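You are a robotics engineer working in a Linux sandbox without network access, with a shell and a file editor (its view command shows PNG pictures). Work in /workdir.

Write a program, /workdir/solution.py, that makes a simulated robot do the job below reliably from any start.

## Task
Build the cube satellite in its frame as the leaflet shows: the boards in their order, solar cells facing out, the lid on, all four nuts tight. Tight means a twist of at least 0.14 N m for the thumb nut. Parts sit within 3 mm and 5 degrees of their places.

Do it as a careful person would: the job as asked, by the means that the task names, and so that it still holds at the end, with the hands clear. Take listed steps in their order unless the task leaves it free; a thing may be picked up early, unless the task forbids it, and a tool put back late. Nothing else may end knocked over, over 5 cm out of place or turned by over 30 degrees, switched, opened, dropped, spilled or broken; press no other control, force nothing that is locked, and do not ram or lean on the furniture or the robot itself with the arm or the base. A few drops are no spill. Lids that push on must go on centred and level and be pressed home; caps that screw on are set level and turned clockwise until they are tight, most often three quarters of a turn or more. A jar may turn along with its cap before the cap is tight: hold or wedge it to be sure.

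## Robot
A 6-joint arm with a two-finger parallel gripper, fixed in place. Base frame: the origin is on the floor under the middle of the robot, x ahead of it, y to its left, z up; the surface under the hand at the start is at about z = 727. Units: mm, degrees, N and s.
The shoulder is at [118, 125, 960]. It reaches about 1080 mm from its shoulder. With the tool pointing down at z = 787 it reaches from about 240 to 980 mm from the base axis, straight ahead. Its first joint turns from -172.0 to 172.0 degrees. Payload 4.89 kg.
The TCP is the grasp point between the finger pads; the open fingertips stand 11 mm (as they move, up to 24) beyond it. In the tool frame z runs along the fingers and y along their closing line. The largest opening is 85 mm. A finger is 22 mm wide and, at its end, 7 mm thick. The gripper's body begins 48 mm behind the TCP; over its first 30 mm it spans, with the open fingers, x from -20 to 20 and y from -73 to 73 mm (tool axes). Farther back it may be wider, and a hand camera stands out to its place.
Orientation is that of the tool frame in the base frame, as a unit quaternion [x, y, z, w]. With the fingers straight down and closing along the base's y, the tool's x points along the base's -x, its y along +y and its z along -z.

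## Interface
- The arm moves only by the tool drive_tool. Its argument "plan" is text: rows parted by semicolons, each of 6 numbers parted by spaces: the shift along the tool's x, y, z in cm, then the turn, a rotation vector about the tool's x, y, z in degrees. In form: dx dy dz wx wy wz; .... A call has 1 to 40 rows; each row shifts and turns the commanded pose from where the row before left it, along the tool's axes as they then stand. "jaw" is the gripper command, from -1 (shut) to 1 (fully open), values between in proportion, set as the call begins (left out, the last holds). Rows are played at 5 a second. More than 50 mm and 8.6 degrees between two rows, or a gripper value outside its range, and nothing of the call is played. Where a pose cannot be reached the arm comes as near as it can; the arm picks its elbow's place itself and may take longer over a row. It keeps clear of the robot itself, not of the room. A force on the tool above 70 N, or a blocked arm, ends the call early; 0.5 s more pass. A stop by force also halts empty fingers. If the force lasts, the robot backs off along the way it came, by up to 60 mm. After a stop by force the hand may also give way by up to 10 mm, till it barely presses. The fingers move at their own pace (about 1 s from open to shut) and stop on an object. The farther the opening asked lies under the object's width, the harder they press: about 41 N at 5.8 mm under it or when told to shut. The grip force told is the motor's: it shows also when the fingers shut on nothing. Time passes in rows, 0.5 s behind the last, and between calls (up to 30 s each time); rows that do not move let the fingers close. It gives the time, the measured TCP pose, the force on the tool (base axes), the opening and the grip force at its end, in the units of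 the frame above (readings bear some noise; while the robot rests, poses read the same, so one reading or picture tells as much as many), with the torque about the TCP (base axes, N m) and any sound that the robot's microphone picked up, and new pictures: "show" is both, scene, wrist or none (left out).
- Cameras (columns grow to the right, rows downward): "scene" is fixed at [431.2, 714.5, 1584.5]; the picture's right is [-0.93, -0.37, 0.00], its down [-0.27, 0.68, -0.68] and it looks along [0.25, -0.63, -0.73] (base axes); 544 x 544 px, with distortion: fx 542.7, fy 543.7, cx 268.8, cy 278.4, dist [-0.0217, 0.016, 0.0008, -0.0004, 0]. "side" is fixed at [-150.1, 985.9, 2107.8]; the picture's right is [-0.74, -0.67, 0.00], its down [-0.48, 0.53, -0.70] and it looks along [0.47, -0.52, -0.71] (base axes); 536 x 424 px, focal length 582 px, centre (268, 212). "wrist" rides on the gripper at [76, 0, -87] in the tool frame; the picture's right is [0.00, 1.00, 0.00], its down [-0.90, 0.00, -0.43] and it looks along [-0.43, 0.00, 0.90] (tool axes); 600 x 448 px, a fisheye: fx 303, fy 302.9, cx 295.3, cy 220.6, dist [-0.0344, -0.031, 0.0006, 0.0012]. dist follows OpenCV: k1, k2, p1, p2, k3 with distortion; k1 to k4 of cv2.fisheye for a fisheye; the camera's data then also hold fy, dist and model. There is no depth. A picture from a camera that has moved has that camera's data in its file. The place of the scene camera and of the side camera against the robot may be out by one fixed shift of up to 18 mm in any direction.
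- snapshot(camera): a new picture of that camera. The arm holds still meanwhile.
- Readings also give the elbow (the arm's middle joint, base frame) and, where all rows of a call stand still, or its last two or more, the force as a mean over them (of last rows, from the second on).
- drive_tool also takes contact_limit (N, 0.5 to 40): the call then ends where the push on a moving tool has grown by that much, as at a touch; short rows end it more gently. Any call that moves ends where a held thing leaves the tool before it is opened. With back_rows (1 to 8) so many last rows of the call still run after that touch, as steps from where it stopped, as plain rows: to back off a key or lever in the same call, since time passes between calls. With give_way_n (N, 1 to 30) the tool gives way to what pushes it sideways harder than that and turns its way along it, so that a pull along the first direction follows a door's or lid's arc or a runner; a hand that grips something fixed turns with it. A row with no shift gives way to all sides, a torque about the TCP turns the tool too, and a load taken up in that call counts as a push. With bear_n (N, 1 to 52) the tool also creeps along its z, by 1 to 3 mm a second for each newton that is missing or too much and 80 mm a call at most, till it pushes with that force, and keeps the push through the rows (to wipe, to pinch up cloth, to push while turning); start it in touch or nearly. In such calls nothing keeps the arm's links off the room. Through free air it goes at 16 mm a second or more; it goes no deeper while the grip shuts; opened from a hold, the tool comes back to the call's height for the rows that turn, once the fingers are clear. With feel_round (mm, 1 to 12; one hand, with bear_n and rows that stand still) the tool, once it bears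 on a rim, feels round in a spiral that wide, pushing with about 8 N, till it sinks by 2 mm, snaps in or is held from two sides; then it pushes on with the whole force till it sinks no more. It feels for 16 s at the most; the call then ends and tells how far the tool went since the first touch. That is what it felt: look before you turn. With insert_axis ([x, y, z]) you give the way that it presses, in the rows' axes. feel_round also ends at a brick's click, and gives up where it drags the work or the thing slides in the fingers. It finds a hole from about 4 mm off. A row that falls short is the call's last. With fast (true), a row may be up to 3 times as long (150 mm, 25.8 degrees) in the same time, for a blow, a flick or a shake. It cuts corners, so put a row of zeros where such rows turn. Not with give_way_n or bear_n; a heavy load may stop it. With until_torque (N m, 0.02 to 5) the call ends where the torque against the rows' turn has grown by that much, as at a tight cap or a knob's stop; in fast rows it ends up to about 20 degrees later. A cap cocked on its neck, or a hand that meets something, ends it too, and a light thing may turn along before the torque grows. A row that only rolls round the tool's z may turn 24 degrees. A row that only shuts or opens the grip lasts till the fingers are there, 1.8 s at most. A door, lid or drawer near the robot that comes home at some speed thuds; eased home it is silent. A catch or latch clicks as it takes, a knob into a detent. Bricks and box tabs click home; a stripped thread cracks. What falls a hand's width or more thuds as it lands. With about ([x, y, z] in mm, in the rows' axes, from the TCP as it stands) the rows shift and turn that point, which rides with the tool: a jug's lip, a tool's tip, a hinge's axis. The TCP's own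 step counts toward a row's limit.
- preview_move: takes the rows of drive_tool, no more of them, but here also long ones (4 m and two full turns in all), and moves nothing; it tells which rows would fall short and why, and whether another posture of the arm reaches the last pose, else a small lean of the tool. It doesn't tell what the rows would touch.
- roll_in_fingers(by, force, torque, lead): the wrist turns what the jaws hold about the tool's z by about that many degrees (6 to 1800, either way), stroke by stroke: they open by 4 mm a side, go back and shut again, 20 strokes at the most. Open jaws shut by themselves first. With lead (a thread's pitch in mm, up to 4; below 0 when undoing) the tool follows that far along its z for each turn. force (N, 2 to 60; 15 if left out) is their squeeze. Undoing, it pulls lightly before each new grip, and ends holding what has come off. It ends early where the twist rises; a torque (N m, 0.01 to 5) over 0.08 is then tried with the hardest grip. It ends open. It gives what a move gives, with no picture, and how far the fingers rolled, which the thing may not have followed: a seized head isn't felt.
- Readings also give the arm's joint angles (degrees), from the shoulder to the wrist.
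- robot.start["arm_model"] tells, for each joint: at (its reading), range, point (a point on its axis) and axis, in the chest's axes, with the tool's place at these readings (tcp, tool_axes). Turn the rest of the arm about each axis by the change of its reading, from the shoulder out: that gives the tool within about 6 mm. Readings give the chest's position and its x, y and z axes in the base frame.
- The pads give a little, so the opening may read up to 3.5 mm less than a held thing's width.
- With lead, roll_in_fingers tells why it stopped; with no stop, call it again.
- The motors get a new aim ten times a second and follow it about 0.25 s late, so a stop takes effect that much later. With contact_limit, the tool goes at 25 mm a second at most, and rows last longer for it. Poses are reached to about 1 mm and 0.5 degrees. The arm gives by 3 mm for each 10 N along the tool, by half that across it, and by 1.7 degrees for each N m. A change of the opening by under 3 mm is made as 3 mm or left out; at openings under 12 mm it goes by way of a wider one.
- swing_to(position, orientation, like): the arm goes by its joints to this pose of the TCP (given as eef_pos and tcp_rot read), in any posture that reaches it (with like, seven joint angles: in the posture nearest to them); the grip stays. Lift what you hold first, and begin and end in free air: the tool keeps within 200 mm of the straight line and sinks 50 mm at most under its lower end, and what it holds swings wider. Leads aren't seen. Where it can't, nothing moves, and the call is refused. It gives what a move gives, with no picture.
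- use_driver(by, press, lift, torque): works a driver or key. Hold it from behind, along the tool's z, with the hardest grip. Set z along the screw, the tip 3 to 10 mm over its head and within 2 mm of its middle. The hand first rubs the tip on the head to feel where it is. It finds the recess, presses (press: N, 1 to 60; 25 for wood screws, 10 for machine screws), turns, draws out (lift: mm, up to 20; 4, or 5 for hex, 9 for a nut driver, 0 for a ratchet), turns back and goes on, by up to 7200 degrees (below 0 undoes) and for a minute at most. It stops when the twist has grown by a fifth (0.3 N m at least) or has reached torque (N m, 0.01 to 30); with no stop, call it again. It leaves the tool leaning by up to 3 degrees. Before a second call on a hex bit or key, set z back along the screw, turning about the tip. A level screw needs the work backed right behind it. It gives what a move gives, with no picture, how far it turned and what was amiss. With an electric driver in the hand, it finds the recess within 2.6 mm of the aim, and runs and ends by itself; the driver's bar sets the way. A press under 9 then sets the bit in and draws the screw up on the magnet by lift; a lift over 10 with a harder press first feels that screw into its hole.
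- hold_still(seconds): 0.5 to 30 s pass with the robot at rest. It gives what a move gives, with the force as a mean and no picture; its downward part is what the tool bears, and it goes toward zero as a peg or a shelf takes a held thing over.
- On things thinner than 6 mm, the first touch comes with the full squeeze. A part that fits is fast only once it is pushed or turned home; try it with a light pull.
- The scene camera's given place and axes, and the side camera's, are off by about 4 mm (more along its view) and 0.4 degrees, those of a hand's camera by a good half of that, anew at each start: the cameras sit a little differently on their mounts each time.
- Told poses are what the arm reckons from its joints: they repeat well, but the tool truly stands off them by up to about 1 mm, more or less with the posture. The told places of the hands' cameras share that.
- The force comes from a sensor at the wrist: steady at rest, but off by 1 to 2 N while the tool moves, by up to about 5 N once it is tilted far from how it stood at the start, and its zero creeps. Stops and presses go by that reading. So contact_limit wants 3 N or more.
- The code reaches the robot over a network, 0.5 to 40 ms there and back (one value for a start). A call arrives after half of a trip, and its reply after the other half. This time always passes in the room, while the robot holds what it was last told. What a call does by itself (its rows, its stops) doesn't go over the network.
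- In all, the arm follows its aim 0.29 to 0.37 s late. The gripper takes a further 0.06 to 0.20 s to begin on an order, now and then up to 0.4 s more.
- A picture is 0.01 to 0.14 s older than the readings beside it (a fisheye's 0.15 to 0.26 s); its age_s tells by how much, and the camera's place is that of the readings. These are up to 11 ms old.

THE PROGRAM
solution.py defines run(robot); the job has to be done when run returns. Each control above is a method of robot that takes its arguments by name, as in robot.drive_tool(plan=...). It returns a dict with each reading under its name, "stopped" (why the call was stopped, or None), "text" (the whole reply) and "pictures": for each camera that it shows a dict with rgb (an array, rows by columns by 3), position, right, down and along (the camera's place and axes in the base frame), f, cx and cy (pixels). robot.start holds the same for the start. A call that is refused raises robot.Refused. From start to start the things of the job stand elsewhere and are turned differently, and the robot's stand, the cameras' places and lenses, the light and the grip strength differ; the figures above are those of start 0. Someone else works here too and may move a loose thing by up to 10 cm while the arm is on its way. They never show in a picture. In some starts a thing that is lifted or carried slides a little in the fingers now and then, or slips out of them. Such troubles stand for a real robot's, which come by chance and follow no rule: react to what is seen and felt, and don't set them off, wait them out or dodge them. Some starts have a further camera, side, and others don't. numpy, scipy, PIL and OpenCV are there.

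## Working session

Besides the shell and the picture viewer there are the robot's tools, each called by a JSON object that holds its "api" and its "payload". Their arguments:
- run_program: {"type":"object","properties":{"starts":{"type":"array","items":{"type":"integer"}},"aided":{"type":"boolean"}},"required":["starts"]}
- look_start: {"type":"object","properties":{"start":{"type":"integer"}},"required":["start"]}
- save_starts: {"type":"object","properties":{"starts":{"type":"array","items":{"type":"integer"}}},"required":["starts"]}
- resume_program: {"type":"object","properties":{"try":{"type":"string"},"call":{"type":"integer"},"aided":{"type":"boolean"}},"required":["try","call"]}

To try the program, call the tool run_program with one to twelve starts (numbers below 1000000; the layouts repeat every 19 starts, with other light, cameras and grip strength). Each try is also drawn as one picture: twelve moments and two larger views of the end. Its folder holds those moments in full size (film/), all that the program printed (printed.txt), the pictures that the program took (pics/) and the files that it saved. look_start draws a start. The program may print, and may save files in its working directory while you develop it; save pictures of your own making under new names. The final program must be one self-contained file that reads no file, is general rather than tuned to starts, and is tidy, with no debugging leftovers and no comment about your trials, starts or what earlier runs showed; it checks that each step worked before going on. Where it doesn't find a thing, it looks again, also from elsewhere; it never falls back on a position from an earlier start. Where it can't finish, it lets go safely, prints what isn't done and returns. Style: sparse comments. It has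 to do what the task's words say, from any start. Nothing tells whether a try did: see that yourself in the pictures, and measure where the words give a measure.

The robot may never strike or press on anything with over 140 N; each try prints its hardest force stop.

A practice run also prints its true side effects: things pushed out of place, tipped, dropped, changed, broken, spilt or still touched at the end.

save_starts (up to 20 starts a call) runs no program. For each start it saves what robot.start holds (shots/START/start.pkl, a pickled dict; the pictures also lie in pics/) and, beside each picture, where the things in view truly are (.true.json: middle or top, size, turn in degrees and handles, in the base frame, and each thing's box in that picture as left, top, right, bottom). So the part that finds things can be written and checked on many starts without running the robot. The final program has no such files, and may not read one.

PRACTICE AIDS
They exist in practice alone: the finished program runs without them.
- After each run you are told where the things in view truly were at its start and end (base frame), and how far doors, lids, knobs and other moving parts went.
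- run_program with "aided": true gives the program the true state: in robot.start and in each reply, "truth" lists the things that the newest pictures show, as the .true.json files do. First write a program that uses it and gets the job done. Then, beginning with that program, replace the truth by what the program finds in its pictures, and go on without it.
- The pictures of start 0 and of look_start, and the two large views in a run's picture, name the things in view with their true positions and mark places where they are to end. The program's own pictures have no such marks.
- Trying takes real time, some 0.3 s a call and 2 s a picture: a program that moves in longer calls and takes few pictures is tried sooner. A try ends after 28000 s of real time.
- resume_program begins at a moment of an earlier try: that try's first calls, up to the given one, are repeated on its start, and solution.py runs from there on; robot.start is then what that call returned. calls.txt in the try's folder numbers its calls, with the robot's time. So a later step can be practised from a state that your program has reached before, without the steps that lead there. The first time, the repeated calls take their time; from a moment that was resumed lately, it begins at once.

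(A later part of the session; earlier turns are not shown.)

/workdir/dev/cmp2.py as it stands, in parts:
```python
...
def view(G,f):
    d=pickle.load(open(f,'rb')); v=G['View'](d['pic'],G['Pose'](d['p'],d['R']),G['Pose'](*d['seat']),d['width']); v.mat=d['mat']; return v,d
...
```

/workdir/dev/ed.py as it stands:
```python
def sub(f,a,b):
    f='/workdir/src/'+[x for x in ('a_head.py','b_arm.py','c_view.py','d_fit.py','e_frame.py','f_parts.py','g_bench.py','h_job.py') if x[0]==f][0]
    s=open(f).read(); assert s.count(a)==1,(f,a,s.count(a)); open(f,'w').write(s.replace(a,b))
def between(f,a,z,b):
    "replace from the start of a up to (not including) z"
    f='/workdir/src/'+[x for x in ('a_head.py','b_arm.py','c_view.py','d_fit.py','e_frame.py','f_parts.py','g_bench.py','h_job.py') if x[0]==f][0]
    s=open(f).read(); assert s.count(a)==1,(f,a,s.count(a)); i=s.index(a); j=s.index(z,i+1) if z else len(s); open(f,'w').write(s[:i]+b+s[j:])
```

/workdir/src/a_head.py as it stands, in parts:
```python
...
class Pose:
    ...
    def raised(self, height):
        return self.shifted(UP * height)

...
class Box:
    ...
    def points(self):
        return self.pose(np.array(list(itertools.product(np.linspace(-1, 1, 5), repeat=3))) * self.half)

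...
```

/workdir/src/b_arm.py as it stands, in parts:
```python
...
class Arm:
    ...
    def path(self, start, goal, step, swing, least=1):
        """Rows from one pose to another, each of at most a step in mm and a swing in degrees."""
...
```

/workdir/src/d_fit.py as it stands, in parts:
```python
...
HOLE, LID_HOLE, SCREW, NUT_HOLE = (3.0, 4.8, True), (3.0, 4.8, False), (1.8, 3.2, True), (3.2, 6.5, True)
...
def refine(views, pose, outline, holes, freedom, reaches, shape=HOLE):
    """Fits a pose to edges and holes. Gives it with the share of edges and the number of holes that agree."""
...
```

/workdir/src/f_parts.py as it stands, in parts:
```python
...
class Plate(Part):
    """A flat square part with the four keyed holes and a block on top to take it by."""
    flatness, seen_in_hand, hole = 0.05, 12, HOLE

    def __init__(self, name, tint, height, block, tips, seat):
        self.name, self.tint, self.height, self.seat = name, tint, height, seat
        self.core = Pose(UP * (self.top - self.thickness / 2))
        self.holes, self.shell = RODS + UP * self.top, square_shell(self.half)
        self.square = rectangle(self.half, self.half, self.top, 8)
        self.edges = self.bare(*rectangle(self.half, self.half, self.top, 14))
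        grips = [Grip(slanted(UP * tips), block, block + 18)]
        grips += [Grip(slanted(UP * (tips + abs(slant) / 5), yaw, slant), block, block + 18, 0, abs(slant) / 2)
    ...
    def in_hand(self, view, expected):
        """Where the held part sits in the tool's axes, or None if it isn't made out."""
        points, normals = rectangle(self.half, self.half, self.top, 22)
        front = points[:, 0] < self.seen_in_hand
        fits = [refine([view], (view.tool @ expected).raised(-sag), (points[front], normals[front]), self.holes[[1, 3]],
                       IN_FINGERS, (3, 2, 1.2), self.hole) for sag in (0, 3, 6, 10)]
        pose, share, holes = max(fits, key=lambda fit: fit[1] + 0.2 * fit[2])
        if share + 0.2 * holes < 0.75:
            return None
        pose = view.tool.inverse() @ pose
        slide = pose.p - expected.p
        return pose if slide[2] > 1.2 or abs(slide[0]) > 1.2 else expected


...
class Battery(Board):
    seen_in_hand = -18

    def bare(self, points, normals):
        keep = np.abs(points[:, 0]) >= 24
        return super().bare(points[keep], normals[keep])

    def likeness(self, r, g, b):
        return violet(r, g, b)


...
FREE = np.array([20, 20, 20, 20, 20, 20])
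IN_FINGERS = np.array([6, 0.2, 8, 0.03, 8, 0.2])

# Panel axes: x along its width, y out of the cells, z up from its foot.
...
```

```bash
cd /workdir && python - <<'E'
import sys; sys.path.insert(0,'dev')
from ed import *
sub('f',"""    flatness, seen_in_hand, hole = 0.05, 12, HOLE
""","""    flatness, seen_in_hand, pitch_in_hand, hole = 0.05, 12, 8, HOLE
""")
sub('f',"""        fits = [refine([view], (view.tool @ expected).raised(-sag), (points[front], normals[front]), self.holes[[1, 3]],
                       IN_FINGERS, (3, 2, 1.2), self.hole) for sag in (0, 3, 6, 10)]
""","""        freedom = np.array([6, 0.2, 8, 0.03, self.pitch_in_hand, 0.2])
        fits = [refine([view], (view.tool @ expected).raised(-sag), (points[front], normals[front]), self.holes[[1, 3]],
                       freedom, (3, 2, 1.2), self.hole) for sag in (0, 3, 6, 10)]
""")
sub('f',"""    seen_in_hand = -18
""","""    # The block hides so much of the held board that its pitch can't be told.
    seen_in_hand, pitch_in_hand = -18, 0.03
""")
sub('f',"""IN_FINGERS = np.array([6, 0.2, 8, 0.03, 8, 0.2])
""","")
E
grep -n IN_FINGERS src/* dev/dbg.py; cat dev/build.sh; cat src/a_head.py src/b_arm.py
```

```text
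#!/bin/bash
# build.sh [extra files...]  : debug build; build.sh final : clean build
cd /workdir
if [ "$1" = final ]; then cat src/*.py > solution.py; else cat src/*.py dev/dbg.py "$@" > solution.py; fi
python3 -m py_compile solution.py && wc -l solution.py
"""Builds the cube satellite: three boards, four solar panels, the lid and four thumb nuts."""
import contextlib
import copy
import functools
import itertools
import re

import cv2
import numpy as np
from scipy import ndimage
from scipy.optimize import least_squares
from scipy.spatial.transform import Rotation

DOWN = np.diag([-1.0, 1.0, -1.0])
UP = np.array([0.0, 0.0, 1.0])
STILL = np.zeros(6)
QUARTERS = 0, 90, 180, 270
TABLE = 727.0
APPROACH = 45.0
OVERHANG = 28.0
HOUSING = 42 * np.array([(np.cos(a), np.sin(a)) for a in np.radians(range(0, 360, 45))])


class Trouble(Exception):
    """A step that didn't work and may be tried again."""


class Slipped(Trouble):
    """A part left the fingers."""


class Failure(Exception):
    """A step that can't be put right."""


def norm(v):
    return np.linalg.norm(v, axis=-1)


def wrap(angle):
    return (angle + 180) % 360 - 180


def turn(vector):
    return Rotation.from_rotvec(vector, degrees=True).as_matrix()


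def vector_of(R):
    return Rotation.from_matrix(R).as_rotvec(degrees=True)


def heading(v):
    return np.degrees(np.arctan2(v[1], v[0]))


class Pose:
    def __init__(self, p=(0, 0, 0), R=np.eye(3)):
        self.p, self.R = np.array(p, float), R

    def __matmul__(self, other):
        return Pose(self(other.p), self.R @ other.R)

    def __call__(self, points):
        return np.asarray(points, float) @ self.R.T + self.p

    def inverse(self):
        return Pose(-self.R.T @ self.p, self.R.T)

    def shifted(self, v):
        return Pose(self.p + v, self.R)

    def raised(self, height):
        return self.shifted(UP * height)

    def at_height(self, z):
        return self.raised(z - self.p[2])

    def nudged(self, d):
        """Shifted by d[:3] and turned by d[3:], in its own axes."""
        return self @ Pose(d[:3], turn(d[3:]))

    def tipped(self, vector):
        return Pose(self.p, turn(vector) @ self.R)

    @property
    def yaw(self):
        return heading(self.R[:, 0])

    @property
    def tilt(self):
        return np.degrees(np.arccos(np.clip(self.R[2, 2], -1, 1)))


def turned(vector):
    return Pose(R=turn(vector))


def level(p, yaw=0.0):
    return Pose(p, turn(UP * yaw))


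def hand_at(p, yaw=0.0):
    """Fingers down; the camera is on the side opposite to the heading yaw."""
    return Pose(p, turn(UP * yaw) @ DOWN)


def leaning(p, angles):
    """A hand's pose from its lean about x and y and its heading."""
    return hand_at(p, angles[2]).tipped([angles[0], angles[1], 0])


def lean_of(up):
    """The level rotation vector that takes the vertical to this direction."""
    axis = np.cross(UP, up)
    return axis / (norm(axis) + 1e-12) * np.degrees(np.arctan2(norm(axis), up[2]))


class Box:
    """A solid that stands on a pose."""

    def __init__(self, pose, half_x, half_y, height):
        self.pose, self.half = pose @ Pose(UP * height / 2), np.array([half_x, half_y, height / 2])

    def points(self):
        return self.pose(np.array(list(itertools.product(np.linspace(-1, 1, 5), repeat=3))) * self.half)

    def distances(self, points):
        beyond = np.abs(self.pose.inverse()(points)) - self.half
        return norm(np.maximum(beyond, 0)) + np.minimum(beyond.max(-1), 0)

    def crossing(self, points, way, margin=0.0):
        """How far along a way each point enters and leaves the box."""
        start, way = self.pose.inverse()(points), way @ self.pose.R + 1e-9
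        a, b = ((side * (self.half + margin) - start) / way for side in (-1, 1))
        return np.minimum(a, b).max(-1), np.maximum(a, b).min(-1)

    def lift(self, points, margin):
        """How far the points have to rise to pass over the box."""
        enter, leave = self.crossing(points, UP, margin)
        return leave[enter < leave].max(initial=-np.inf)


def tip_length(width):
    """How far the fingertips stand beyond the TCP at an opening."""
    return np.sqrt(57.5 ** 2 - (width / 2 - 5.5) ** 2) - 33


@functools.lru_cache(None)
def hand_pieces(width):
    """The hand as convex pieces in the tool frame, each filled with points."""
    h, t = width / 2, tip_length(width)
    finger = [((-11, 11, h, h + 7, t), (-11, 11, h, h + 7, t - 8)),
              ((-11, 11, h, h + 13, t - 8), (-11, 11, h, h + 13, t - 38)),
              ((-14, 14, h, h + 31, t - 40), (-8, 8, 40, 70, -68 - 0.3 * width)),
              ((-20, 20, h, h + 15, t - 38), (-20, 20, 5, 25, -78))]
    mirrored = [[(x0, x1, -y1, -y0, z) for x0, x1, y0, y1, z in piece] for piece in finger]
    body = [((-20, 20, -25, 25, -48), (-20, 20, -42, 42, -103)),
            ((-38, 38, -38, 38, -103), (-40, 40, -40, 40, -200)),
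            ((-54, -34, -18, 18, -81), (-54, -34, -18, 18, -120)),
            ((62, 88, -14, 14, -85), (38, 100, -14, 14, -120))]
    return [np.array([(x, y, z) for x0, x1, y0, y1, z in np.linspace(*piece, 7)
                      for x in np.linspace(x0, x1, 4) for y in np.linspace(y0, y1, 4)])
            for piece in finger + mirrored + body]


def plan_of(rows):
    return '; '.join(' '.join(f'{v:.4f}' for v in row / [10, 10, 10, 1, 1, 1]) for row in rows)


class Arm:
    """Moves the tool to poses in the base frame and keeps the latest readings."""

    def __init__(self, robot):
        self.robot = robot
        model = robot.start['arm_model']
        point = np.array(model['point']) + robot.start['chest position']
        tcp = np.array(model['tcp']) + robot.start['chest position']
        side, wrist = np.array(model['axis'][1]), np.array(model['axis'][5])
        self.base = point[0]
        self.offset = (point[5] - point[0]) @ side
        self.links = sum(norm(np.cross(point[b] - point[a], side)) for a, b in ((1, 3), (3, 4)))
        self.knuckle = abs((point[6] - point[5]) @ wrist)
        self.length = norm(np.cross(tcp - point[5], wrist))
        self.roll_limit = model['range'][6][1] - 4
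        self.holding = False
        self.read(robot.start)
        self.resync()
        picture = robot.start['pictures']['wrist']
        self.seat = self.told_seat = self.pose.inverse() @ Pose(picture['position'], axes_of(picture))

    def read(self, reply):
        self.reply = reply
        self.pose = Pose(reply['eef_pos'], Rotation.from_quat(reply['tcp_rot']).as_matrix())
        self.force = np.array(reply.get('mean force', reply['wrist_force']), float)
        self.width = reply['grip_width']
        self.stopped = reply['stopped']

    def resync(self):
        self.aim = self.pose.shifted(-self.force * [0.15, 0.15, 0.3])
        self.samples = 0

    def joints(self, pose):
        """The first joint's angle, the common axis of the next three, and the wrist's two centres."""
        wrist = pose.p - self.length * pose.R[:, 2]
        first = heading(wrist - self.base) - np.degrees(np.arcsin(min(1, self.offset / norm((wrist - self.base)[:2]))))
        side = turn(UP * first)[:, 1]
        out = np.cross(pose.R[:, 2], side)
        return first, side, wrist, wrist - self.knuckle * out / norm(out)

    def posture(self, pose):
        """First joint, last joint and the spare length of the arm at a pose."""
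        first, side, _, knuckle = self.joints(pose)
        spare = self.links - norm(knuckle - self.offset * side - self.base)
        return first, np.degrees(np.arctan2(side @ pose.R[:, 0], side @ pose.R[:, 1])), spare

    def reaches(self, pose, spare=8.0, ease=0.0):
        """Whether the arm gets to a pose with its wrist some degrees off its limits."""
        first, roll, left = self.posture(pose)
        outward, sideways, up = pose.R[:, 2] @ turn(UP * first)
        return (spare <= left < self.links - 190 and abs(roll) <= self.roll_limit - ease
                and abs(sideways) < np.cos(np.radians(17 + ease)) and -105 < heading([-up, outward]) < 65)

    def wrist(self, pose):
        """Points of the wrist's housings and of the forearm."""
        _, side, wrist, knuckle = self.joints(pose)
        end, out = knuckle - self.offset * side, (wrist - knuckle) / self.knuckle
        span = self.base - end
        forearm = turn(side * np.degrees(np.arccos(min(1, norm(span) / self.links)))) @ span / norm(span)
        tubes = ((wrist, pose.R[:, 2], out, -66, 40), (knuckle, out, side, -66, 60),
                 (end, side, out, -66, 90), (end, forearm, side, 70, 250))
        return np.concatenate([start + along * axis + HOUSING @ [across, np.cross(axis, across)]
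                               for start, axis, across, *ends in tubes for along in np.linspace(*ends, 6)])

    def body(self, pose, *widths, every=1):
        """Points of the hand at some openings, and of the wrist."""
        hand = np.concatenate([piece[::every] for width in widths for piece in hand_pieces(round(width))])
        return np.r_[pose(hand), self.wrist(pose)]

    def within_reach(self, pose, spare=8.0, pivot=0.0):
        """The pose, leant outward as far as the arm's length requires, about a point along the fingers."""
        for _ in range(12):
            first, _, left = self.posture(pose)
            if left > spare - 0.1:
                break
            lean = turn(UP * first)[:, 1] * np.degrees((left - spare) / (self.length + pivot))
            pose = (pose @ Pose(UP * pivot)).tipped(lean) @ Pose(-UP * pivot)
        return pose

    def angles(self, pose):
        lean = lean_of(-pose.R[:, 2])
        first, roll, _ = self.posture(pose)
        yaw = heading((turn(-lean) @ pose.R @ DOWN)[:, 0])
        return np.r_[lean[:2], first - roll + wrap(yaw - first + roll)]

    def between(self, start, goal, shares):
        """Poses on the way to a goal."""
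        a, b = self.angles(start), self.angles(goal)
        spare = min(8.0, self.posture(start)[2], self.posture(goal)[2])
        return [self.within_reach(leaning(start.p + t * (goal.p - start.p), a + t * (b - a)), spare) for t in shares]

    def path(self, start, goal, step, swing, least=1):
        """Rows from one pose to another, each of at most a step in mm and a swing in degrees."""
        turning = norm(self.angles(goal) - self.angles(start))
        n = int(np.ceil(max(least, norm(goal.p - start.p) / step, turning / swing)))
        poses = [start] + self.between(start, goal, np.arange(1, n) / n)
        steps = [p.inverse() @ q for p, q in zip(poses, poses[1:] + [goal])]
        rows = np.array([np.r_[s.p, vector_of(s.R)] for s in steps])
        if norm(rows[:, 3:]).max() > 1.06 * swing and n < 150:
            return self.path(start, goal, step, swing, n + 1 + n // 5)
        return list(rows)

    def confirms(self, hand):
        """Whether the robot itself expects to get to a pose along the fingers, coming from above."""
        before = self.within_reach(hand @ Pose(-UP * APPROACH), 4)
        poses = [self.aim, self.within_reach(before.raised(120), 4), before, hand]
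        rows = [row for start, goal in zip(poses, poses[1:]) for row in self.path(start, goal, 100, 20)]
        try:
            short = re.search(r'fall short: [^(]*?(\d+) \(', self.robot.preview_move(plan=plan_of(rows))['text'])
        except self.robot.Refused:
            return False
        return not short or int(short[1]) < len(rows) - 1

    def drive(self, rows, width=None, **options):
        if width is not None:
            options['jaw'] = float(np.clip(width / 42.5 - 1, -1, 1))
        try:
            self.read(self.robot.drive_tool(plan=plan_of(rows), **options))
        except self.robot.Refused as refusal:
            raise Trouble(f'a move was refused ({refusal})') from None
        for row in rows:
            self.aim = self.aim.nudged(row)
        error = self.aim.inverse() @ self.pose
        loaded = norm(self.force) > 3.5
        if self.stopped or 'bear_n' in options or (norm(error.p) > 3 and not loaded):
            self.resync()
        elif not loaded:
            # The aim can't be read back, so it is averaged from the readings.
            self.samples += 1
            self.aim = self.aim.nudged(np.r_[error.p, vector_of(error.R)] * max(1 / self.samples, 0.25))
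        if self.holding and (self.width < 1.2 or 'left the tool' in (self.stopped or '')):
            self.holding = False
            raise Slipped('a part slipped out of the fingers')
        return not self.stopped

    def go(self, goal, step=40.0, swing=8.0, rest=0, **options):
        rows = self.path(self.aim, goal, step, swing) + [STILL] * rest
        while len(rows) > 40:
            early = {k: v for k, v in options.items() if k != 'show'}
            if not self.drive(rows[:36], **early):
                return False
            rows = rows[36:]
        return self.drive(rows, **options)

    def move(self, goal, **options):
        """Goes to a pose through free air; where something is in the way it goes back."""
        start = self.aim
        if not self.go(goal, **options):
            self.go(start, step=20)
            raise Trouble('the arm was stopped on its way')

    def rise(self, height, **options):
        if self.aim.p[2] < height - 2:
            self.move(self.within_reach(self.aim.at_height(height), 4), **options)

    def lower(self, goal, limit=5.0):
        """Goes on slowly; tells whether it got there without a touch."""
        return self.go(goal, step=4, contact_limit=limit)

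    def settle(self, goal):
        """Goes to a pose and corrects a sideways error larger than the arm's own steps."""
        self.move(goal, step=20, rest=1)
        for _ in range(2):
            error = (goal.p - self.pose.p) * [1, 1, 0]
            if norm(error) > 0.65:
                self.move(self.aim.shifted(0.6 * error))

    def roll(self, angle, step, pitch=0.0, **options):
        """Turns the hand clockwise about the fingers; tells whether nothing stopped it."""
        n = int(np.ceil(abs(angle) / step + 1e-6))
        return self.drive([np.array([0, 0, pitch / 360, 0, 0, 1]) * angle / n] * n, **options)

    def grip(self, width):
        self.drive([STILL], width=width)
        return self.width

    def look(self):
        self.drive([STILL] * 2, show='wrist')
        picture = self.reply['pictures']['wrist']
        # The camera's axes are told more finely than the tool's.
        return View(picture, Pose(self.pose.p, axes_of(picture) @ self.told_seat.R.T), self.seat, self.width)
```

```bash
cd /workdir && cat src/c_view.py src/e_frame.py src/g_bench.py
```

```text
def lookup(image, uv):
    flat = uv.reshape(-1, 2).astype(np.float32)
    padded = np.pad(flat, ((0, -len(flat) % 1024), (0, 0))).reshape(-1, 1024, 2)
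    values = cv2.remap(image, padded, None, cv2.INTER_LINEAR)
    return values.reshape(-1, *image.shape[2:])[:len(flat)].reshape(uv.shape[:-1] + image.shape[2:])


def grid(half, step):
    t = np.arange(-round(half / step), round(half / step) + 1) * step
    return np.stack(np.meshgrid(t, t, [0.0], indexing='ij'), -1)[:, :, 0]


def axes_of(picture):
    return np.array([picture[k] for k in ('right', 'down', 'along')], float).T


class View:
    """A picture of the hand camera, with the pose of the tool that took it."""

    def __init__(self, picture, tool, seat, width):
        self.picture, self.tool, self.width = picture, tool, width
        self.camera = tool @ seat
        self.rgb = picture['rgb'].astype(np.float32)
        self.focal = np.array([picture['f'], picture.get('fy', picture['f'])])
        self.centre = np.array([picture['cx'], picture['cy']])
        self.dist = np.array(picture['dist'], float)
        self.clear = self.unhidden()
        self.depth = self.mat = None

    def unhidden(self):
        """1 where a pixel shows the room, 0 on the hand and outside the lens."""
        mask = np.zeros(self.rgb.shape[:2], np.uint8)
        cv2.circle(mask, tuple(self.centre.astype(int)), int(0.97 * self.focal[0]), 1, -1)
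        for piece in hand_pieces(round(self.width))[:9]:
            cv2.fillConvexPoly(mask, cv2.convexHull(self.project(self.tool(piece)).astype(np.int32)), 0)
        return cv2.erode(mask, np.ones((7, 7)), borderValue=0).astype(np.float32)

    def bend(self, angle):
        return angle * np.polyval(np.r_[self.dist[::-1], 1], angle * angle)

    def project(self, points, camera=None):
        camera = camera or self.camera
        q = (np.asarray(points, float) - camera.p) @ camera.R
        r = norm(q[..., :2]) + 1e-9
        bent = self.bend(np.minimum(np.arctan2(r, q[..., 2]), 1.4))
        return q[..., :2] * (bent / r)[..., None] * self.focal + self.centre

    def sample(self, points, image=None):
        return lookup(self.rgb if image is None else image, self.project(points))

    def sees(self, points):
        pixels = self.project(points)
        seen = lookup(self.clear, pixels) > 0.5
        if self.depth is None:
            return seen
        return seen & (lookup(self.depth, pixels / 2) > norm(points - self.camera.p) - 2)

    def plan(self, pose, half, step):
        """The square round a pose, seen along its z; rows go along its x."""
        return self.sample(pose(grid(half, step)))

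    def rays(self):
        """The direction in the room of every second pixel."""
        rows, columns = self.clear.shape
        uv = (np.dstack(np.meshgrid(np.arange(0, columns, 2), np.arange(0, rows, 2))) - self.centre) / self.focal
        bent, t = norm(uv) + 1e-9, np.linspace(0, 1.3, 200)
        t = np.interp(bent, self.bend(t), t)
        return np.dstack([uv * (np.sin(t) / bent)[..., None], np.cos(t)]) @ self.camera.R.T

    def behind(self, boxes):
        """Leaves out of all searches what lies in or behind these boxes."""
        rays = self.rays()
        self.depth = np.full(rays.shape[:2], 2000, np.float32)
        for box in boxes:
            enter, leave = box.crossing(self.camera.p, rays)
            np.minimum(self.depth, enter, out=self.depth, where=(enter > 0) & (enter < leave))
        return self

    def without(self, boxes):
        """A copy that leaves out all that these boxes cover."""
        view = copy.copy(self)
        view.clear = self.clear.copy()
        for box in boxes:
            cv2.fillConvexPoly(view.clear, cv2.convexHull(self.project(box.points()).astype(np.int32)), 0)
        return view


# Frame axes: x from the FRONT side to the connector, z up from the table.
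SCREWS = np.array([[x, y, 15.0] for x in (-71, 71) for y in (-71, 71)])
RODS = np.array([[30.0, 30, 0], [-30, -24, 0], [30, -30, 0], [-30, 24, 0]])
POST_TOP, ROD_TOP, THREAD_PITCH = 106, 123, 0.8


def table_below(view, z, step):
    return level(view.camera.p * [1, 1, 0] + UP * z)(grid(1.2 * (view.camera.p[2] - z), step))


def find_frame(view, table):
    """Rough pose of the frame: a pale floor on a dark plate that has writing on one side."""
    pale = np.log(view.rgb.min(-1) + 8)
    places = table_below(view, table + 12, 4)
    below = view.sample(places, pale)
    floor, plate, mat = (ring_mean(below, a, b, 4) for a, b in ((0, 45), (62, 80), (110, 125)))
    likeness = np.minimum(floor - plate, 2 * (mat - plate)) * (ring_mean(view.sees(places), 0, 80, 4) > 0.9)
    points, normals = rectangle(80, 80, 8, 6)
    outline = joined(rectangle(50.5, 50.5, 16, 12), (points, -normals))
    nears = [level(places[cell]).at_height(table) for cell in summits(likeness, 15, 5)]
    tries = [best_outline(view, pale, outline, spread(near, 30, 5, range(-45, 45, 5)), (3, 7), 0.15) for near in nears]
    score, pose = max(tries, key=lambda t: t[0], default=(0, None))
    if score < 0.45:
        return None
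    pose = best_outline(view, pale, outline, spread(pose, 7, 1, range(-6, 7)), (1.5, 4), 0.3)[1]
    label = np.array([[x, y, 8.0] for x in range(-72, -58) for y in range(-22, 23)])
    sides = [pose.nudged([0, 0, 0, 0, 0, a]) for a in (0, 90, 180, 270)]
    return max(sides, key=lambda side: np.percentile(view.sample(side(label))[:, 0], 85))


def calibrate(views, frame, seat):
    """Fits the frame's pose and the camera's seat on the hand to the screws seen in all views."""
    def unpack(x):
        return frame.nudged([x[0], x[1], x[2], 0, 0, x[3]]), seat.nudged(x[4:])

    def errors(x):
        pose, mount = unpack(x)
        misses = [view.project(pose(screw), view.tool @ mount) - pixel for view, screw, pixel in seen]
        return np.r_[np.ravel(misses), x[4:] / [12, 12, 12, 1, 1, 1]]

    x = np.zeros(10)
    for reach, scale in ((9, 2.0), (3, 0.5), (1.5, 0.4)):
        pose, mount = unpack(x)
        seen = []
        for view in views:
            view.camera = view.tool @ mount
            pixels = [find_spot(view, pose @ Pose(screw), reach, SCREW) for screw in SCREWS]
            seen += [(view, screw, pixel) for screw, pixel in zip(SCREWS, pixels) if pixel is not None]
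        if len(seen) < 12:
            return None
        x = least_squares(errors, x, loss='cauchy', f_scale=scale).x
    misses = norm(errors(x)[:-6].reshape(-1, 2))
    return unpack(x) if (misses < 0.8).sum() >= 14 else None


class Bench:
    """Knows what stands on the table, keeps the hand clear of it, and finds the parts."""

    def __init__(self, arm):
        self.arm = arm
        self.table = TABLE
        self.frame = self.leaflet = self.rack = self.mat = self.edge = None
        self.fixed, self.keep_out, self.fitted = [], [], []
        self.leads = {kind: [] for kind in (BATTERY, COMPUTER, RADIO, LID, NUT, PANEL)}
        self.fallen, self.guesses, self.misses = set(), set(), []

    def top(self):
        """The table, up to its front edge once that is known."""
        if self.edge is None:
            return Box(Pose(UP * (self.table - 150)), 3000, 3000, 150)
        return Box(self.frame @ Pose([self.edge + 1000, 0, -150]), 1000, 2000, 150)

    def loose(self, but=None):
        return [(kind, pose) for kind, poses in self.leads.items()
                for pose in poses[:kind.count + len(self.guesses.intersection(poses))] if pose is not but]

    def built(self):
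        return self.fixed + [box for kind, pose in self.fitted for box in kind.solids(pose)]

    def boxes(self, but=None):
        return self.built() + [box for kind, pose in self.loose(but) for box in kind.solids(pose)]

    def clearance(self, points, but=None):
        return min([box.distances(points).min() for box in self.boxes(but) + self.keep_out], default=np.inf)

    def lift(self, points, margin, but=None):
        return max(box.lift(points, margin) for box in [self.top()] + self.boxes(but))

    def travel(self, goal, load=(), **options):
        """Goes to a pose over all that stands between, no higher than the hand and its load have to be."""
        arm = self.arm
        tallest = max([kind.height for kind, _ in self.loose() if kind is not PANEL], default=10)
        floor = self.table + (tallest + 10 if len(load) else 80)
        widths = arm.width, options.get('width', arm.width)
        t = np.linspace(0, 1, 21)
        poses = arm.between(arm.aim, goal, t)
        heights = []
        for pose in poses:
            points = np.r_[arm.body(pose, *widths, every=3), pose(np.reshape(load, (-1, 3)))]
            heights.append(pose.p[2] + max(self.lift(points, 18), floor - points[:, 2].min()))
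        heights = np.array(heights)
        heights[[0, -1]] = np.maximum(heights[[0, -1]], [arm.aim.p[2], goal.p[2]])
        step = 25 if len(load) else 40
        arm.rise(heights[0], step=step)
        i = 0
        while i < len(t) - 1:
            i += 1 + np.argmax((heights[i + 1:] - heights[i]) / (t[i + 1:] - t[i]) + 8 * t[i + 1:])
            arm.move(arm.within_reach(poses[i].at_height(heights[i]), 3), step=step, **options)
        if heights[-1] > goal.p[2] + 1:
            arm.move(goal, step=step)

    def look(self):
        view = self.arm.look()
        view.mat = self.mat
        return view

    def look_from(self, pose, width=85):
        self.travel(self.arm.within_reach(pose), width=width)
        return self.look()

    def in_sight(self, place, eye):
        return not any(0 < enter < leave for enter, leave in (box.crossing(place, eye - place) for box in self.built()))

    def look_round(self, place, distances):
        """Views of a place from four sides that have it in sight, each from as near as there is room."""
        arm = self.arm
        poses = []
        for yaw in arm.posture(hand_at(place))[0] + np.arange(-135, 136, 30):
            side = level(place, yaw) @ turned([0, -15, 0])
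            tries = [arm.within_reach(side @ hand_at(UP * distance), 8, distance) for distance in distances]
            bodies = [(pose, arm.body(pose, 85)) for pose in tries if arm.reaches(pose, 5)]
            poses += [pose for pose, body in bodies if self.lift(body, 18) < 0 < self.clearance(body)][:1]
        in_sight = [pose for pose in poses if self.in_sight(place, pose(arm.seat.p))]
        poses = in_sight if len(in_sight) > 2 else poses
        poses = [poses[round(k)] for k in np.linspace(0, len(poses) - 1, min(4, len(poses)))]
        return [self.look_from(pose) for pose in poses[::1 if arm.posture(arm.aim)[1] > 0 else -1]]

    def find_frame(self):
        for place in ((830, 20), (800, -200), (800, 240), (650, 0), (620, -300), (620, 300)):
            frame = find_frame(self.look_from(hand_at([*place, self.table + 305])), self.table)
            if frame is None:
                continue
            view = self.look_from(hand_at(frame.p + [40, 0, 280]))
            frame = find_frame(view, self.table)
            if frame is not None and self.measure_frame(frame):
                return
        raise Trouble("the frame wasn't found")

    def measure_frame(self, rough):
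        """Looks at the frame from all sides, which also gives the camera's true seat on the hand."""
        poses = [hand_at([40, 0, 253]), hand_at([-20, 0, 165])]
        poses += [hand_at(UP * 165, yaw) for yaw in (-90, -160, 90, 150)]
        poses += [Pose(UP * 13, turn(lean)) @ hand_at(UP * 185) for lean in ((25, 0, 0), (-25, 0, 0), (0, -22, 0))]
        poses = [rough @ pose for pose in poses]
        views = [self.look_from(pose) for pose in poses if self.arm.reaches(pose, -40)]
        found = calibrate(views, rough, self.arm.seat)
        if found is None:
            return False
        self.frame, self.arm.seat = found
        self.table = self.frame.p[2]
        self.mat = views[0].mat = mat_colour(views[0], self.frame)
        self.leaflet = Box(find_leaflet(views[0], self.frame) @ LEAFLET_LEAN @ Pose([22, 0, 0]), 25, 205, 340)
        self.fixed = [self.leaflet, Box(self.frame, 80, 80, 8), Box(self.frame, 51, 51, 16)]
        self.fixed += [Box(self.frame @ Pose([x, y, 0]), 6, 6, POST_TOP) for x in (-45, 45) for y in (-45, 45)]
        self.fixed += [Box(self.frame @ Pose(rod), 4, 4, ROD_TOP) for rod in RODS]
        # The table stands in a corner of the room.
        self.keep_out = [Box(self.frame @ Pose([x, y, -500]), 1000, 1000, 2000) for x, y in ((0, -1575), (1410, 0))]
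        return True

    def on_mat(self, points, margin=60):
        x, y, _ = np.moveaxis(self.frame.inverse()(points), -1, 0)
        return (np.abs(x) < 318 + margin / 3) & (np.abs(y) < 436 + margin)

    def against_mat(self, view):
        """A copy of a view without the table's rim and the walls, which are as pale as a panel's back."""
        rays, view = view.rays(), copy.copy(view)
        ends = view.camera.p + rays * (view.camera.p[2] - self.table) / np.maximum(-rays[..., 2:], 1e-3)
        mat = cv2.resize(self.on_mat(ends, 0).astype(np.float32), view.clear.shape[::-1])
        view.clear = view.clear * np.maximum(mat, tinted(view, violet))
        return view

    def spot(self, kind, views):
        """Rough places of upright parts of a kind in some views, the likeliest first."""
        hidden = [Box(self.frame, 82, 82, 16), Box(self.frame, 52, 52, 132)] + self.fixed
        hidden += [other.box(pose) for other, pose in self.loose()
                   if other is PANEL or kind is NUT and other is not NUT]
        seen = [s for view in views for s in kind.sightings(view.without(hidden), self.table) if self.on_mat(s[1].p)]
        places = []
        for _, pose in sorted(seen, key=lambda s: -s[0]):
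            if all(norm(pose.p - other.p) > kind.half + 6 for other in places):
                places.append(pose)
        return places

    def survey(self, number=0):
        near, far, side = ((-190, -20, 0), (-130, 60, 110), (-230, 20, -110))[number % 3]
        places = [(near, -270), (far, -270), (far, 0), (far, 290), (near, 290), (near, 0)]
        views = [self.look_from(self.frame @ hand_at([x, y + side, 300])) for x, y in places]
        if self.rack is None:
            self.find_rack(views)
        for kind in (BATTERY, COMPUTER, RADIO, LID, NUT):
            if not self.leads[kind] and sum(other is kind for other, _ in self.fitted) < kind.count:
                self.leads[kind] = self.spot(kind, views)
        return views

    def find_rack(self, views):
        hidden = [Box(self.frame, 82, 82, 16), Box(self.frame, 52, 52, 132), self.leaflet]
        score, rack = max((find_rack(view.without(hidden), self.table) for view in views), key=lambda t: t[0])
        if score > 0.4:
            self.rack = rack
            self.fixed.append(Box(rack.at_height(self.table), 50, 95, 14))
            self.keep_out += [Box(slot.at_height(self.table), 31, 7, 27) for slot in self.slots()]
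            self.leads[PANEL] = self.slots()

    def slots(self):
        return [self.rack @ Pose([0, k * RACK_PITCH, 0]) for k in (1.5, 0.5, -0.5, -1.5) if self.rack]

    def is_known(self, kind, core, things):
        return any(other is kind and kind.box(pose).distances(core.p) < 5 for other, pose in things)

    def racked(self):
        return [PANEL.box(pose) for pose in self.leads[PANEL] if pose not in self.fallen]

    def make_out(self, kind, views, middle):
        """A score and the pose of the core of a part that lies anyhow near a point."""
        size = 2.2 * kind.half + 6
        cloud = Cloud(views, kind, middle - size, middle + size, kind.half / 20)
        cloud.fill([self.top()] + self.built(), -kind.half / 12, -0.5 if kind is NUT else 0)
        cloud.fill(self.racked() if kind is BATTERY else [], 24, 0)
        return cloud.match(kind, middle)

    def shade(self, views):
        return [view.behind(self.built() + self.racked()) for view in views]

    def strays(self, kind, views, place, reach):
        """Rough poses of parts of a kind round a place that aren't accounted for, the likeliest first."""
        step = 4 if kind is NUT else 7
        views = [self.against_mat(view) for view in views] if kind is PANEL else views
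        low, high = np.r_[place[:2] - reach, self.table - 2 * step], np.r_[place[:2] + reach, self.table + 180]
        cloud = Cloud(views, kind, low, high, step)
        cloud.values *= cloud.witnesses > 1
        cloud.fill(self.built(), 0, 0)
        cloud.fill([kind.box(pose) for other, pose in self.loose() if other is kind], kind.half / 2, 0)
        height = cloud.points[..., 2] - self.table
        supported = height < 20 + kind.half
        for stand in filter(None, (self.frame, self.rack)):
            supported |= norm((cloud.points - stand.p)[..., :2]) < 65 + kind.half
        possible = supported & (height > 0) & self.on_mat(cloud.points)
        votes = (cloud.blurred(0.4 * kind.half) - cloud.blurred(kind.half) - 0.04) * possible
        found = []
        for cell in summits(votes, int(2 * kind.half / step) | 1, 8):
            score, core = self.make_out(kind, views, cloud.points[cell])
            known = self.is_known(kind, core, self.fitted + self.loose())
            if score > kind.least_score and self.on_mat(core.p) and not known:
                found.append((score - 0.1 * sum(norm(core.p - miss) < 12 for miss in self.misses), core))
        return [core @ kind.core.inverse() for _, core in sorted(found, key=lambda t: -t[0])[:3]]

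    def guess(self, kind, poses, fallen=True):
        self.leads[kind][:0] = poses
        self.guesses.update(poses)
        if fallen:
            self.fallen.update(poses)

    def search(self, kind, place, hints):
        """Looks round a place for a part that has fallen or been moved; hints are poses that it may have."""
        place = np.r_[place[:2], self.table + 20]
        for slot in self.slots() if kind is PANEL else []:
            pose = None if self.is_known(kind, slot @ kind.core, self.loose()) else self.glance(kind, slot)
            if pose is not None:
                return self.note(kind, pose, False)
        self.arm.rise(self.table + 240)
        views = self.shade(self.look_round(place, (220, 260, 300)))
        poses = self.strays(kind, views, place, 280) if len(views) > 1 else []
        for hint in hints:
            apart = all(norm(hint(kind.core.p) - pose(kind.core.p)) > 10 for pose in poses)
            if apart and norm((hint.p - place)[:2]) < 200:
                poses.append(copy.copy(hint))
        self.guess(kind, poses)

    def note(self, kind, pose, fallen):
        self.leads[kind] = [pose] + [lead for lead in self.leads[kind] if lead not in self.guesses]
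        if fallen:
            self.fallen.add(pose)

    def glance(self, kind, near):
        """The pose of a part that stands near a pose as it should, or None."""
        view = self.look_from(kind.viewpoint(near, self.arm.posture(hand_at(near.p))[0]))
        return kind.locate(view, near, 12)

    def examine(self, kind, near):
        """The pose of a part that lies anyhow near a pose, or None."""
        middle = (near @ kind.core).p
        views = self.shade(self.look_round(middle, (100, 135, 170, 210, 250)))
        if len(views) < 2:
            return None
        score, core = self.make_out(kind, views, middle)
        if score < kind.least_score:
            return None
        on_rods = self.frame.at_height(core.p[2]) @ kind.core.inverse()
        square = min(norm(vector_of(side.R.T @ on_rods.R)) for side in sides_of(core)) < 6
        centred = norm((core.p - on_rods.p)[:2]) < 3
        if isinstance(kind, Plate) and square and centred and on_rods.p[2] < self.table + ROD_TOP - 2:
            return on_rods
        pose = kind.resolve(views, core)
        return None if pose is None or self.is_known(kind, pose @ kind.core, self.fitted) else pose

    def find(self, kind):
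        """The pose of the next part of a kind; it stays the first of the leads."""
        for number in range(4):
            if number:
                views = self.survey(number)
                if len(self.leads[kind]) + sum(other is kind for other, _ in self.fitted) < kind.count + (number > 1):
                    self.guess(kind, self.strays(kind, self.shade(views), self.frame.p, 480))
                    self.guess(kind, self.slots() if kind is PANEL else [], False)
            while self.leads[kind]:
                near = self.leads[kind][0]
                try:
                    pose = (self.examine if near in self.fallen else self.glance)(kind, near)
                finally:
                    self.leads[kind].remove(near)
                if pose is not None:
                    self.note(kind, pose, near in self.fallen)
                    return pose
                if near not in self.guesses:
                    self.search(kind, near.p, [near])
        raise Failure(f'no {kind.name} is to be found')

    def feel_edge(self):
        """Finds the table's front edge with the fingertips."""
        arm = self.arm
        for x in range(-360, -600, -50):
            tips = [self.frame @ hand_at([x, y, tip_length(0) - 10]) for y in (-200, -100, 0, -300, 100)]
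            hand = max(tips, key=lambda hand: min(100, self.clearance(hand.p[None])))
            self.travel(hand.raised(30), width=0)
            if arm.lower(hand, 4) and not arm.lower(hand.shifted(80 * self.frame.R[:, 0]), 4):
                arm.resync()
                self.edge = self.frame.inverse()(arm.pose.p)[0] + 11
                return arm.move(arm.aim.shifted(-8 * self.frame.R[:, 0]))
        raise Trouble("the table's edge wasn't found")

    def routes(self, kind, start, part):
        """Places on the table, what it costs to slide a part from a point to each, and the room there."""
        places = self.frame(grid(500, 10))
        fixed, loose = (np.min([box.distances(places + UP * 3) for box in boxes], axis=0) - 1.4 * kind.half
                        for boxes in (self.built(), self.boxes(part)))
        hand = np.min([box.distances(places + UP * 85) for box in self.boxes(part)], axis=0) - 90
        x, y, _ = np.moveaxis(grid(500, 10), -1, 0)
        reach = self.arm.links + self.arm.knuckle - norm((places - self.arm.base)[..., :2])
        room = np.min([fixed, hand, reach, 370 - np.abs(y)], axis=0)
        inland = x - (self.edge or -300)
        toll = 1 + 400 * ramp(room, 12, -100) ** 2 + 8 * ramp(loose, 12, -30) + 3 * ramp(inland, 60, 10)
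        costs = np.where(norm(places - start) == norm(places - start).min(), 0, np.inf)
        lengths = norm(grid(1, 1))
        for _ in range(150):
            padded = np.pad(costs, 1, constant_values=np.inf)
            costs = np.min([padded[i:i + len(costs), j:j + len(costs)] + lengths[i, j] * toll
                            for i, j in np.ndindex(3, 3)], axis=0)
        return places, costs, np.min([loose, hand], axis=0)


def way_back(costs, cell):
    """The cells from the cheapest of a map to this one."""
    cells = [np.array(cell)]
    while costs[tuple(cells[0])] > 0:
        near = np.clip(cells[0] + list(np.ndindex(3, 3)) - 1, 0, len(costs) - 1)
        cells.insert(0, near[costs[tuple(near.T)].argmin()])
    return tuple(np.transpose(cells))
```

```bash
cd /workdir && dev/build.sh >/dev/null && python dev/ev.py 042_start52 "gripped right" all 22 30 | cut -c1-220
```

```text
Trouble: the thumb nut isn't gripped right.
```

```bash
cd /workdir && cat dev/ev.py; ls runs/042_start52 | head -100; cat dev/dbg.py
```

```text
#!/usr/bin/env python3
"ev.py run_start pattern nth before after : compact log around an event"
import sys,re
L=open(f'/workdir/runs/{sys.argv[1]}/log.txt').read().split('\n'); out=[]; last=None
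for l in L:
    if l.startswith('   PIC'): pic=l.split()[1]; continue
    if 'look_round' in l and 'stopped' not in l or 'look>drive' in l or 'look>look' in l or not l: continue
    m=re.match(r'([\d.]+) (\S+) p (.*)',l)
    if m:
        who=m[2].replace('>_drive','').replace('>drive','').replace('fit>','').replace('take>','')
        if re.search('travel|rise|settle',who) and 'stopped' not in l and 'reach' not in l and not (len(sys.argv)>6): continue
        r=re.sub(r' M \[[^]]*\]','',m[3]); r=re.sub(r' +',' ',r).replace('[ ','[').replace(' ]',']')
        r=r.replace('the force on the tool changed by as much as was asked','touch').replace('stopped in row','@'); r=re.sub('; the comm.*','',r)
        l=f'{float(m[1]):.0f} {who} {r[:150]}'
    elif re.match('EXAMINE|STRAYS',l): l=l[:170]+' '+pic
    out.append(l)
idx=[i for i,l in enumerate(out) if re.search(sys.argv[2],l)]
if sys.argv[3]=='all':
    for i in idx: print(out[i])
else:
    i=idx[int(sys.argv[3])]; print('\n'.join(out[max(0,i-int(sys.argv[4])):i+1+int(sys.argv[5])]))
001_find_frame.pkl
002_find_frame.pkl
003_measure_frame.pkl
004_measure_frame.pkl
005_measure_frame.pkl
006_measure_frame.pkl
007_measure_frame.pkl
008_measure_frame.pkl
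009_measure_frame.pkl
010_measure_frame.pkl
011_measure_frame.pkl
012_survey.pkl
013_survey.pkl
014_survey.pkl
015_survey.pkl
016_survey.pkl
017_survey.pkl
018_glance.pkl
019_pick.pkl
020_enter.pkl
021_glance.pkl
022_pick.pkl
023_enter.pkl
024_glance.pkl
025_pick.pkl
026_enter.pkl
027_glance.pkl
028_glance.pkl
029_glance.pkl
030_glance.pkl
031_glance.pkl
032_pick.pkl
033_glance.pkl
034_pick.pkl
035_enter.pkl
036_glance.pkl
037_pick.pkl
038_search_round.pkl
039_search_round.pkl
040_search_round.pkl
041_search_round.pkl
042_examine_round.pkl
043_examine_round.pkl
044_examine_round.pkl
045_examine_round.pkl
046_search_round.pkl
047_search_round.pkl
048_search_round.pkl
049_search_round.pkl
050_examine_round.pkl
051_examine_round.pkl
052_examine_round.pkl
053_examine_round.pkl
054_examine_round.pkl
055_examine_round.pkl
056_examine_round.pkl
057_examine_round.pkl
058_examine_round.pkl
059_examine_round.pkl
060_examine_round.pkl
061_examine_round.pkl
062_examine_round.pkl
063_examine_round.pkl
064_examine_round.pkl
065_examine_round.pkl
066_examine_round.pkl
067_examine_round.pkl
068_examine_round.pkl
069_examine_round.pkl
070_glance.pkl
071_pick.pkl
072_glance.pkl
073_pick.pkl
074_glance.pkl
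075_pick.pkl
076_glance.pkl
077_pick.pkl
calls.txt
film
film.png
log.txt
pics
printed.txt
solution.py
state0.pkl
state1.pkl
state10.pkl
state11.pkl
state2.pkl
state3.pkl
state4.pkl
state5.pkl
state6.pkl
state7.pkl
state8.pkl
state9.pkl


# ---- debug wrapper (never part of the final program) ----
import pickle, sys, time
np.set_printoptions(suppress=True, precision=2, linewidth=200)
LOG = open('log.txt', 'w', buffering=1)
_print = print
def print(*a):
    _print(*a, file=LOG)
    if not str(a[0]).isupper() or a[0] in ('SLIP', 'FELL', 'TROUBLE'): _print(*a)
def who(depth=2):
    f = sys._getframe(depth); n = []
    while f and f.f_code.co_name != 'run':
        if f.f_code.co_name not in ('_drive', '_look', 'attempt', '<listcomp>', 'go', 'move', '_read'): n.append(f.f_code.co_name)
        f = f.f_back
    return '>'.join(n[::-1])
_r = Arm.read
def _read(self, reply):
    _r(self, reply)
    if hasattr(self, 'aim'):
        _print(f"{reply['time']:.1f} {who()} p {self.pose.p.round(1)} a {self.angles(self.pose).round(1)} F {self.force.round(1)} M {reply['moment']} w {self.width} g {reply['gripper_force']} {(self.stopped or '')[:90]}", *[k for k in reply if 'reach' in k], file=LOG)
Arm.read = _read
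_l = Arm.look; N = [0]
def _look(self):
    v = _l(self); N[0] += 1; w = who(); b = BUILDER[0]
    name = f"{N[0]:03d}_{w.replace('>look_from', '').replace('>look', '').split('>')[-1]}"
    held = b.held and b.arm.holding and (b.held.p, b.held.R)
    pickle.dump(dict(pic=v.picture, p=v.tool.p, R=v.tool.R, width=v.width, truth=self.reply.get('truth'), seat=(self.seat.p, self.seat.R), mat=b.bench.mat, held=held, kind=b.kind and b.kind.name,
                     frame=b.bench.frame and (b.bench.frame.p, b.bench.frame.R), time=self.reply['time']), open(name + '.pkl', 'wb'))
    _print('   PIC', name, file=LOG)
    if held and self.reply.get('truth'):
        c = (v.tool @ b.held)(UP * getattr(b.kind, 'height', 89) / 2)
        T = [t for t in self.reply['truth'] if b.kind.name in t['name']]
        if T:
            t = min(T, key=lambda t: norm(t['centre'] - c))
            _print('   HELD', b.kind.name, 'true-believed (tool axes)', ((t['centre'] - c) @ v.tool.R).round(1), 'yaw', t['yaw'], round((v.tool @ b.held).yaw, 1), 'tilt', t['tilt'], file=LOG)
    return v
Arm.look = _look
BUILDER = []
_i = Builder.__init__
def _init(self, robot):
    BUILDER[:] = [self]; _i(self, robot)
Builder.__init__ = _init
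def save_state(b, name):
    arm = b.arm; robot = arm.robot; arm.robot = None
    def plain(o):
        if isinstance(o, Pose): return ('Pose', o.p, o.R, o in b.bench.fallen)
        if isinstance(o, Part): return ('Part', o.name)
        if isinstance(o, set): return set()
        if isinstance(o, tuple): return [plain(x) for x in o]
        if isinstance(o, Box): return ('Box', plain(o.pose), o.half)
        if isinstance(o, list): return [plain(x) for x in o]
        if isinstance(o, dict): return {k.name: plain(v) for k, v in o.items()}
        return o
    d = dict(bench={k: plain(v) for k, v in vars(b.bench).items() if k != 'arm'}, seat=plain(arm.seat), told=plain(arm.told_seat), model=robot.start['arm_model'])
    arm.robot = robot
    pickle.dump(d, open(name, 'wb'))
def load_state(robot, name):
    d = pickle.load(open(name, 'rb'))
    kinds = {k.name: k for k in (BATTERY, COMPUTER, RADIO, LID, NUT, PANEL)}
    fallen = set()
    def rich(o):
        if isinstance(o, tuple) and o and isinstance(o[0], str):
            if o[0] == 'Pose':
                p = Pose(o[1], o[2])
                if o[3]: fallen.add(p)
                return p
            if o[0] == 'Part': return kinds[o[1]]
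            x = Box.__new__(Box); x.pose, x.half = rich(o[1]), o[2]; return x
        if isinstance(o, list): return [rich(x) for x in o]
        if isinstance(o, dict): return {kinds[k]: rich(v) for k, v in o.items()}
        return o
    robot.start['arm_model'] = d['model']
    if 'wrist' not in robot.start.get('pictures', {}):
        robot.start['pictures'] = robot.snapshot(camera='wrist')['pictures']
    b = Builder(robot)
    for k, v in d['bench'].items(): setattr(b.bench, k, rich(v))
    b.bench.fallen = fallen
    b.arm.seat, b.arm.told_seat = rich(d['seat']), rich(d['told'])
    return b
def truth(b, name, show='both'):
    b.arm.drive([STILL], show=show)
    return [(np.round(t['centre'] - b.bench.frame.p, 1), t['yaw'], t['tilt']) for t in b.arm.reply['truth'] if name in t['name']]
def spy(cls, name, show):
    f = getattr(cls, name)
    def g(self, *a, **k):
        r = f(self, *a, **k)
        show(self, r, *a)
        return r
    g.__code__ = g.__code__.replace(co_name='_drive')
    setattr(cls, name, g)
rel = lambda p: (p - BUILDER[0].bench.frame.p).round(1)
spy(Bench, 'find', lambda s, r, kind: print('FOUND', kind.name, rel((r @ kind.core).p), round((r @ kind.core).tilt), round(r.yaw), 'fallen' * (r in s.fallen)))
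spy(Bench, 'make_out', lambda s, r, kind, *a: print('EXAMINE' if 'examine' in who() else 'STRAY', kind.name, round(r[0], 2), rel(r[1].p), round(r[1].tilt)))
spy(Builder, 'choose_grip', lambda s, r, kind, pose, *a: r and len(a) < 2 and print('GRIP', r[1].rest, r[1].width, r[1].hand.p.round(), round((pose @ r[0] @ r[1].hand).tilt)))
spy(Builder, 'choose_drag', lambda s, r, kind, pose, route, angles: print('DRAG', rel(route[[0, -1]]).round().tolist(), len(route), round(angles[-1]), round(r[1][0].yaw), r[0]))
spy(Builder, 'offset', lambda s, r, goal: print('OFFSET', who().split('>')[-1], r.p.round(1), round(r.yaw, 1)))
spy(Builder, 'engaged', lambda s, r, *a: print('PUSH', r))
spy(Bench, 'feel_edge', lambda s, r: print('EDGE', s.edge))
_attempt = Builder.attempt
def attempt(self, step, *a):
    if self.bench.frame is not None and a:
        k = len(self.bench.fitted); save_state(self, f'state{k}.pkl'); print('STEP', k, self.arm.reply['time'])
    return _attempt(self, step, *a)
Builder.attempt = attempt
```

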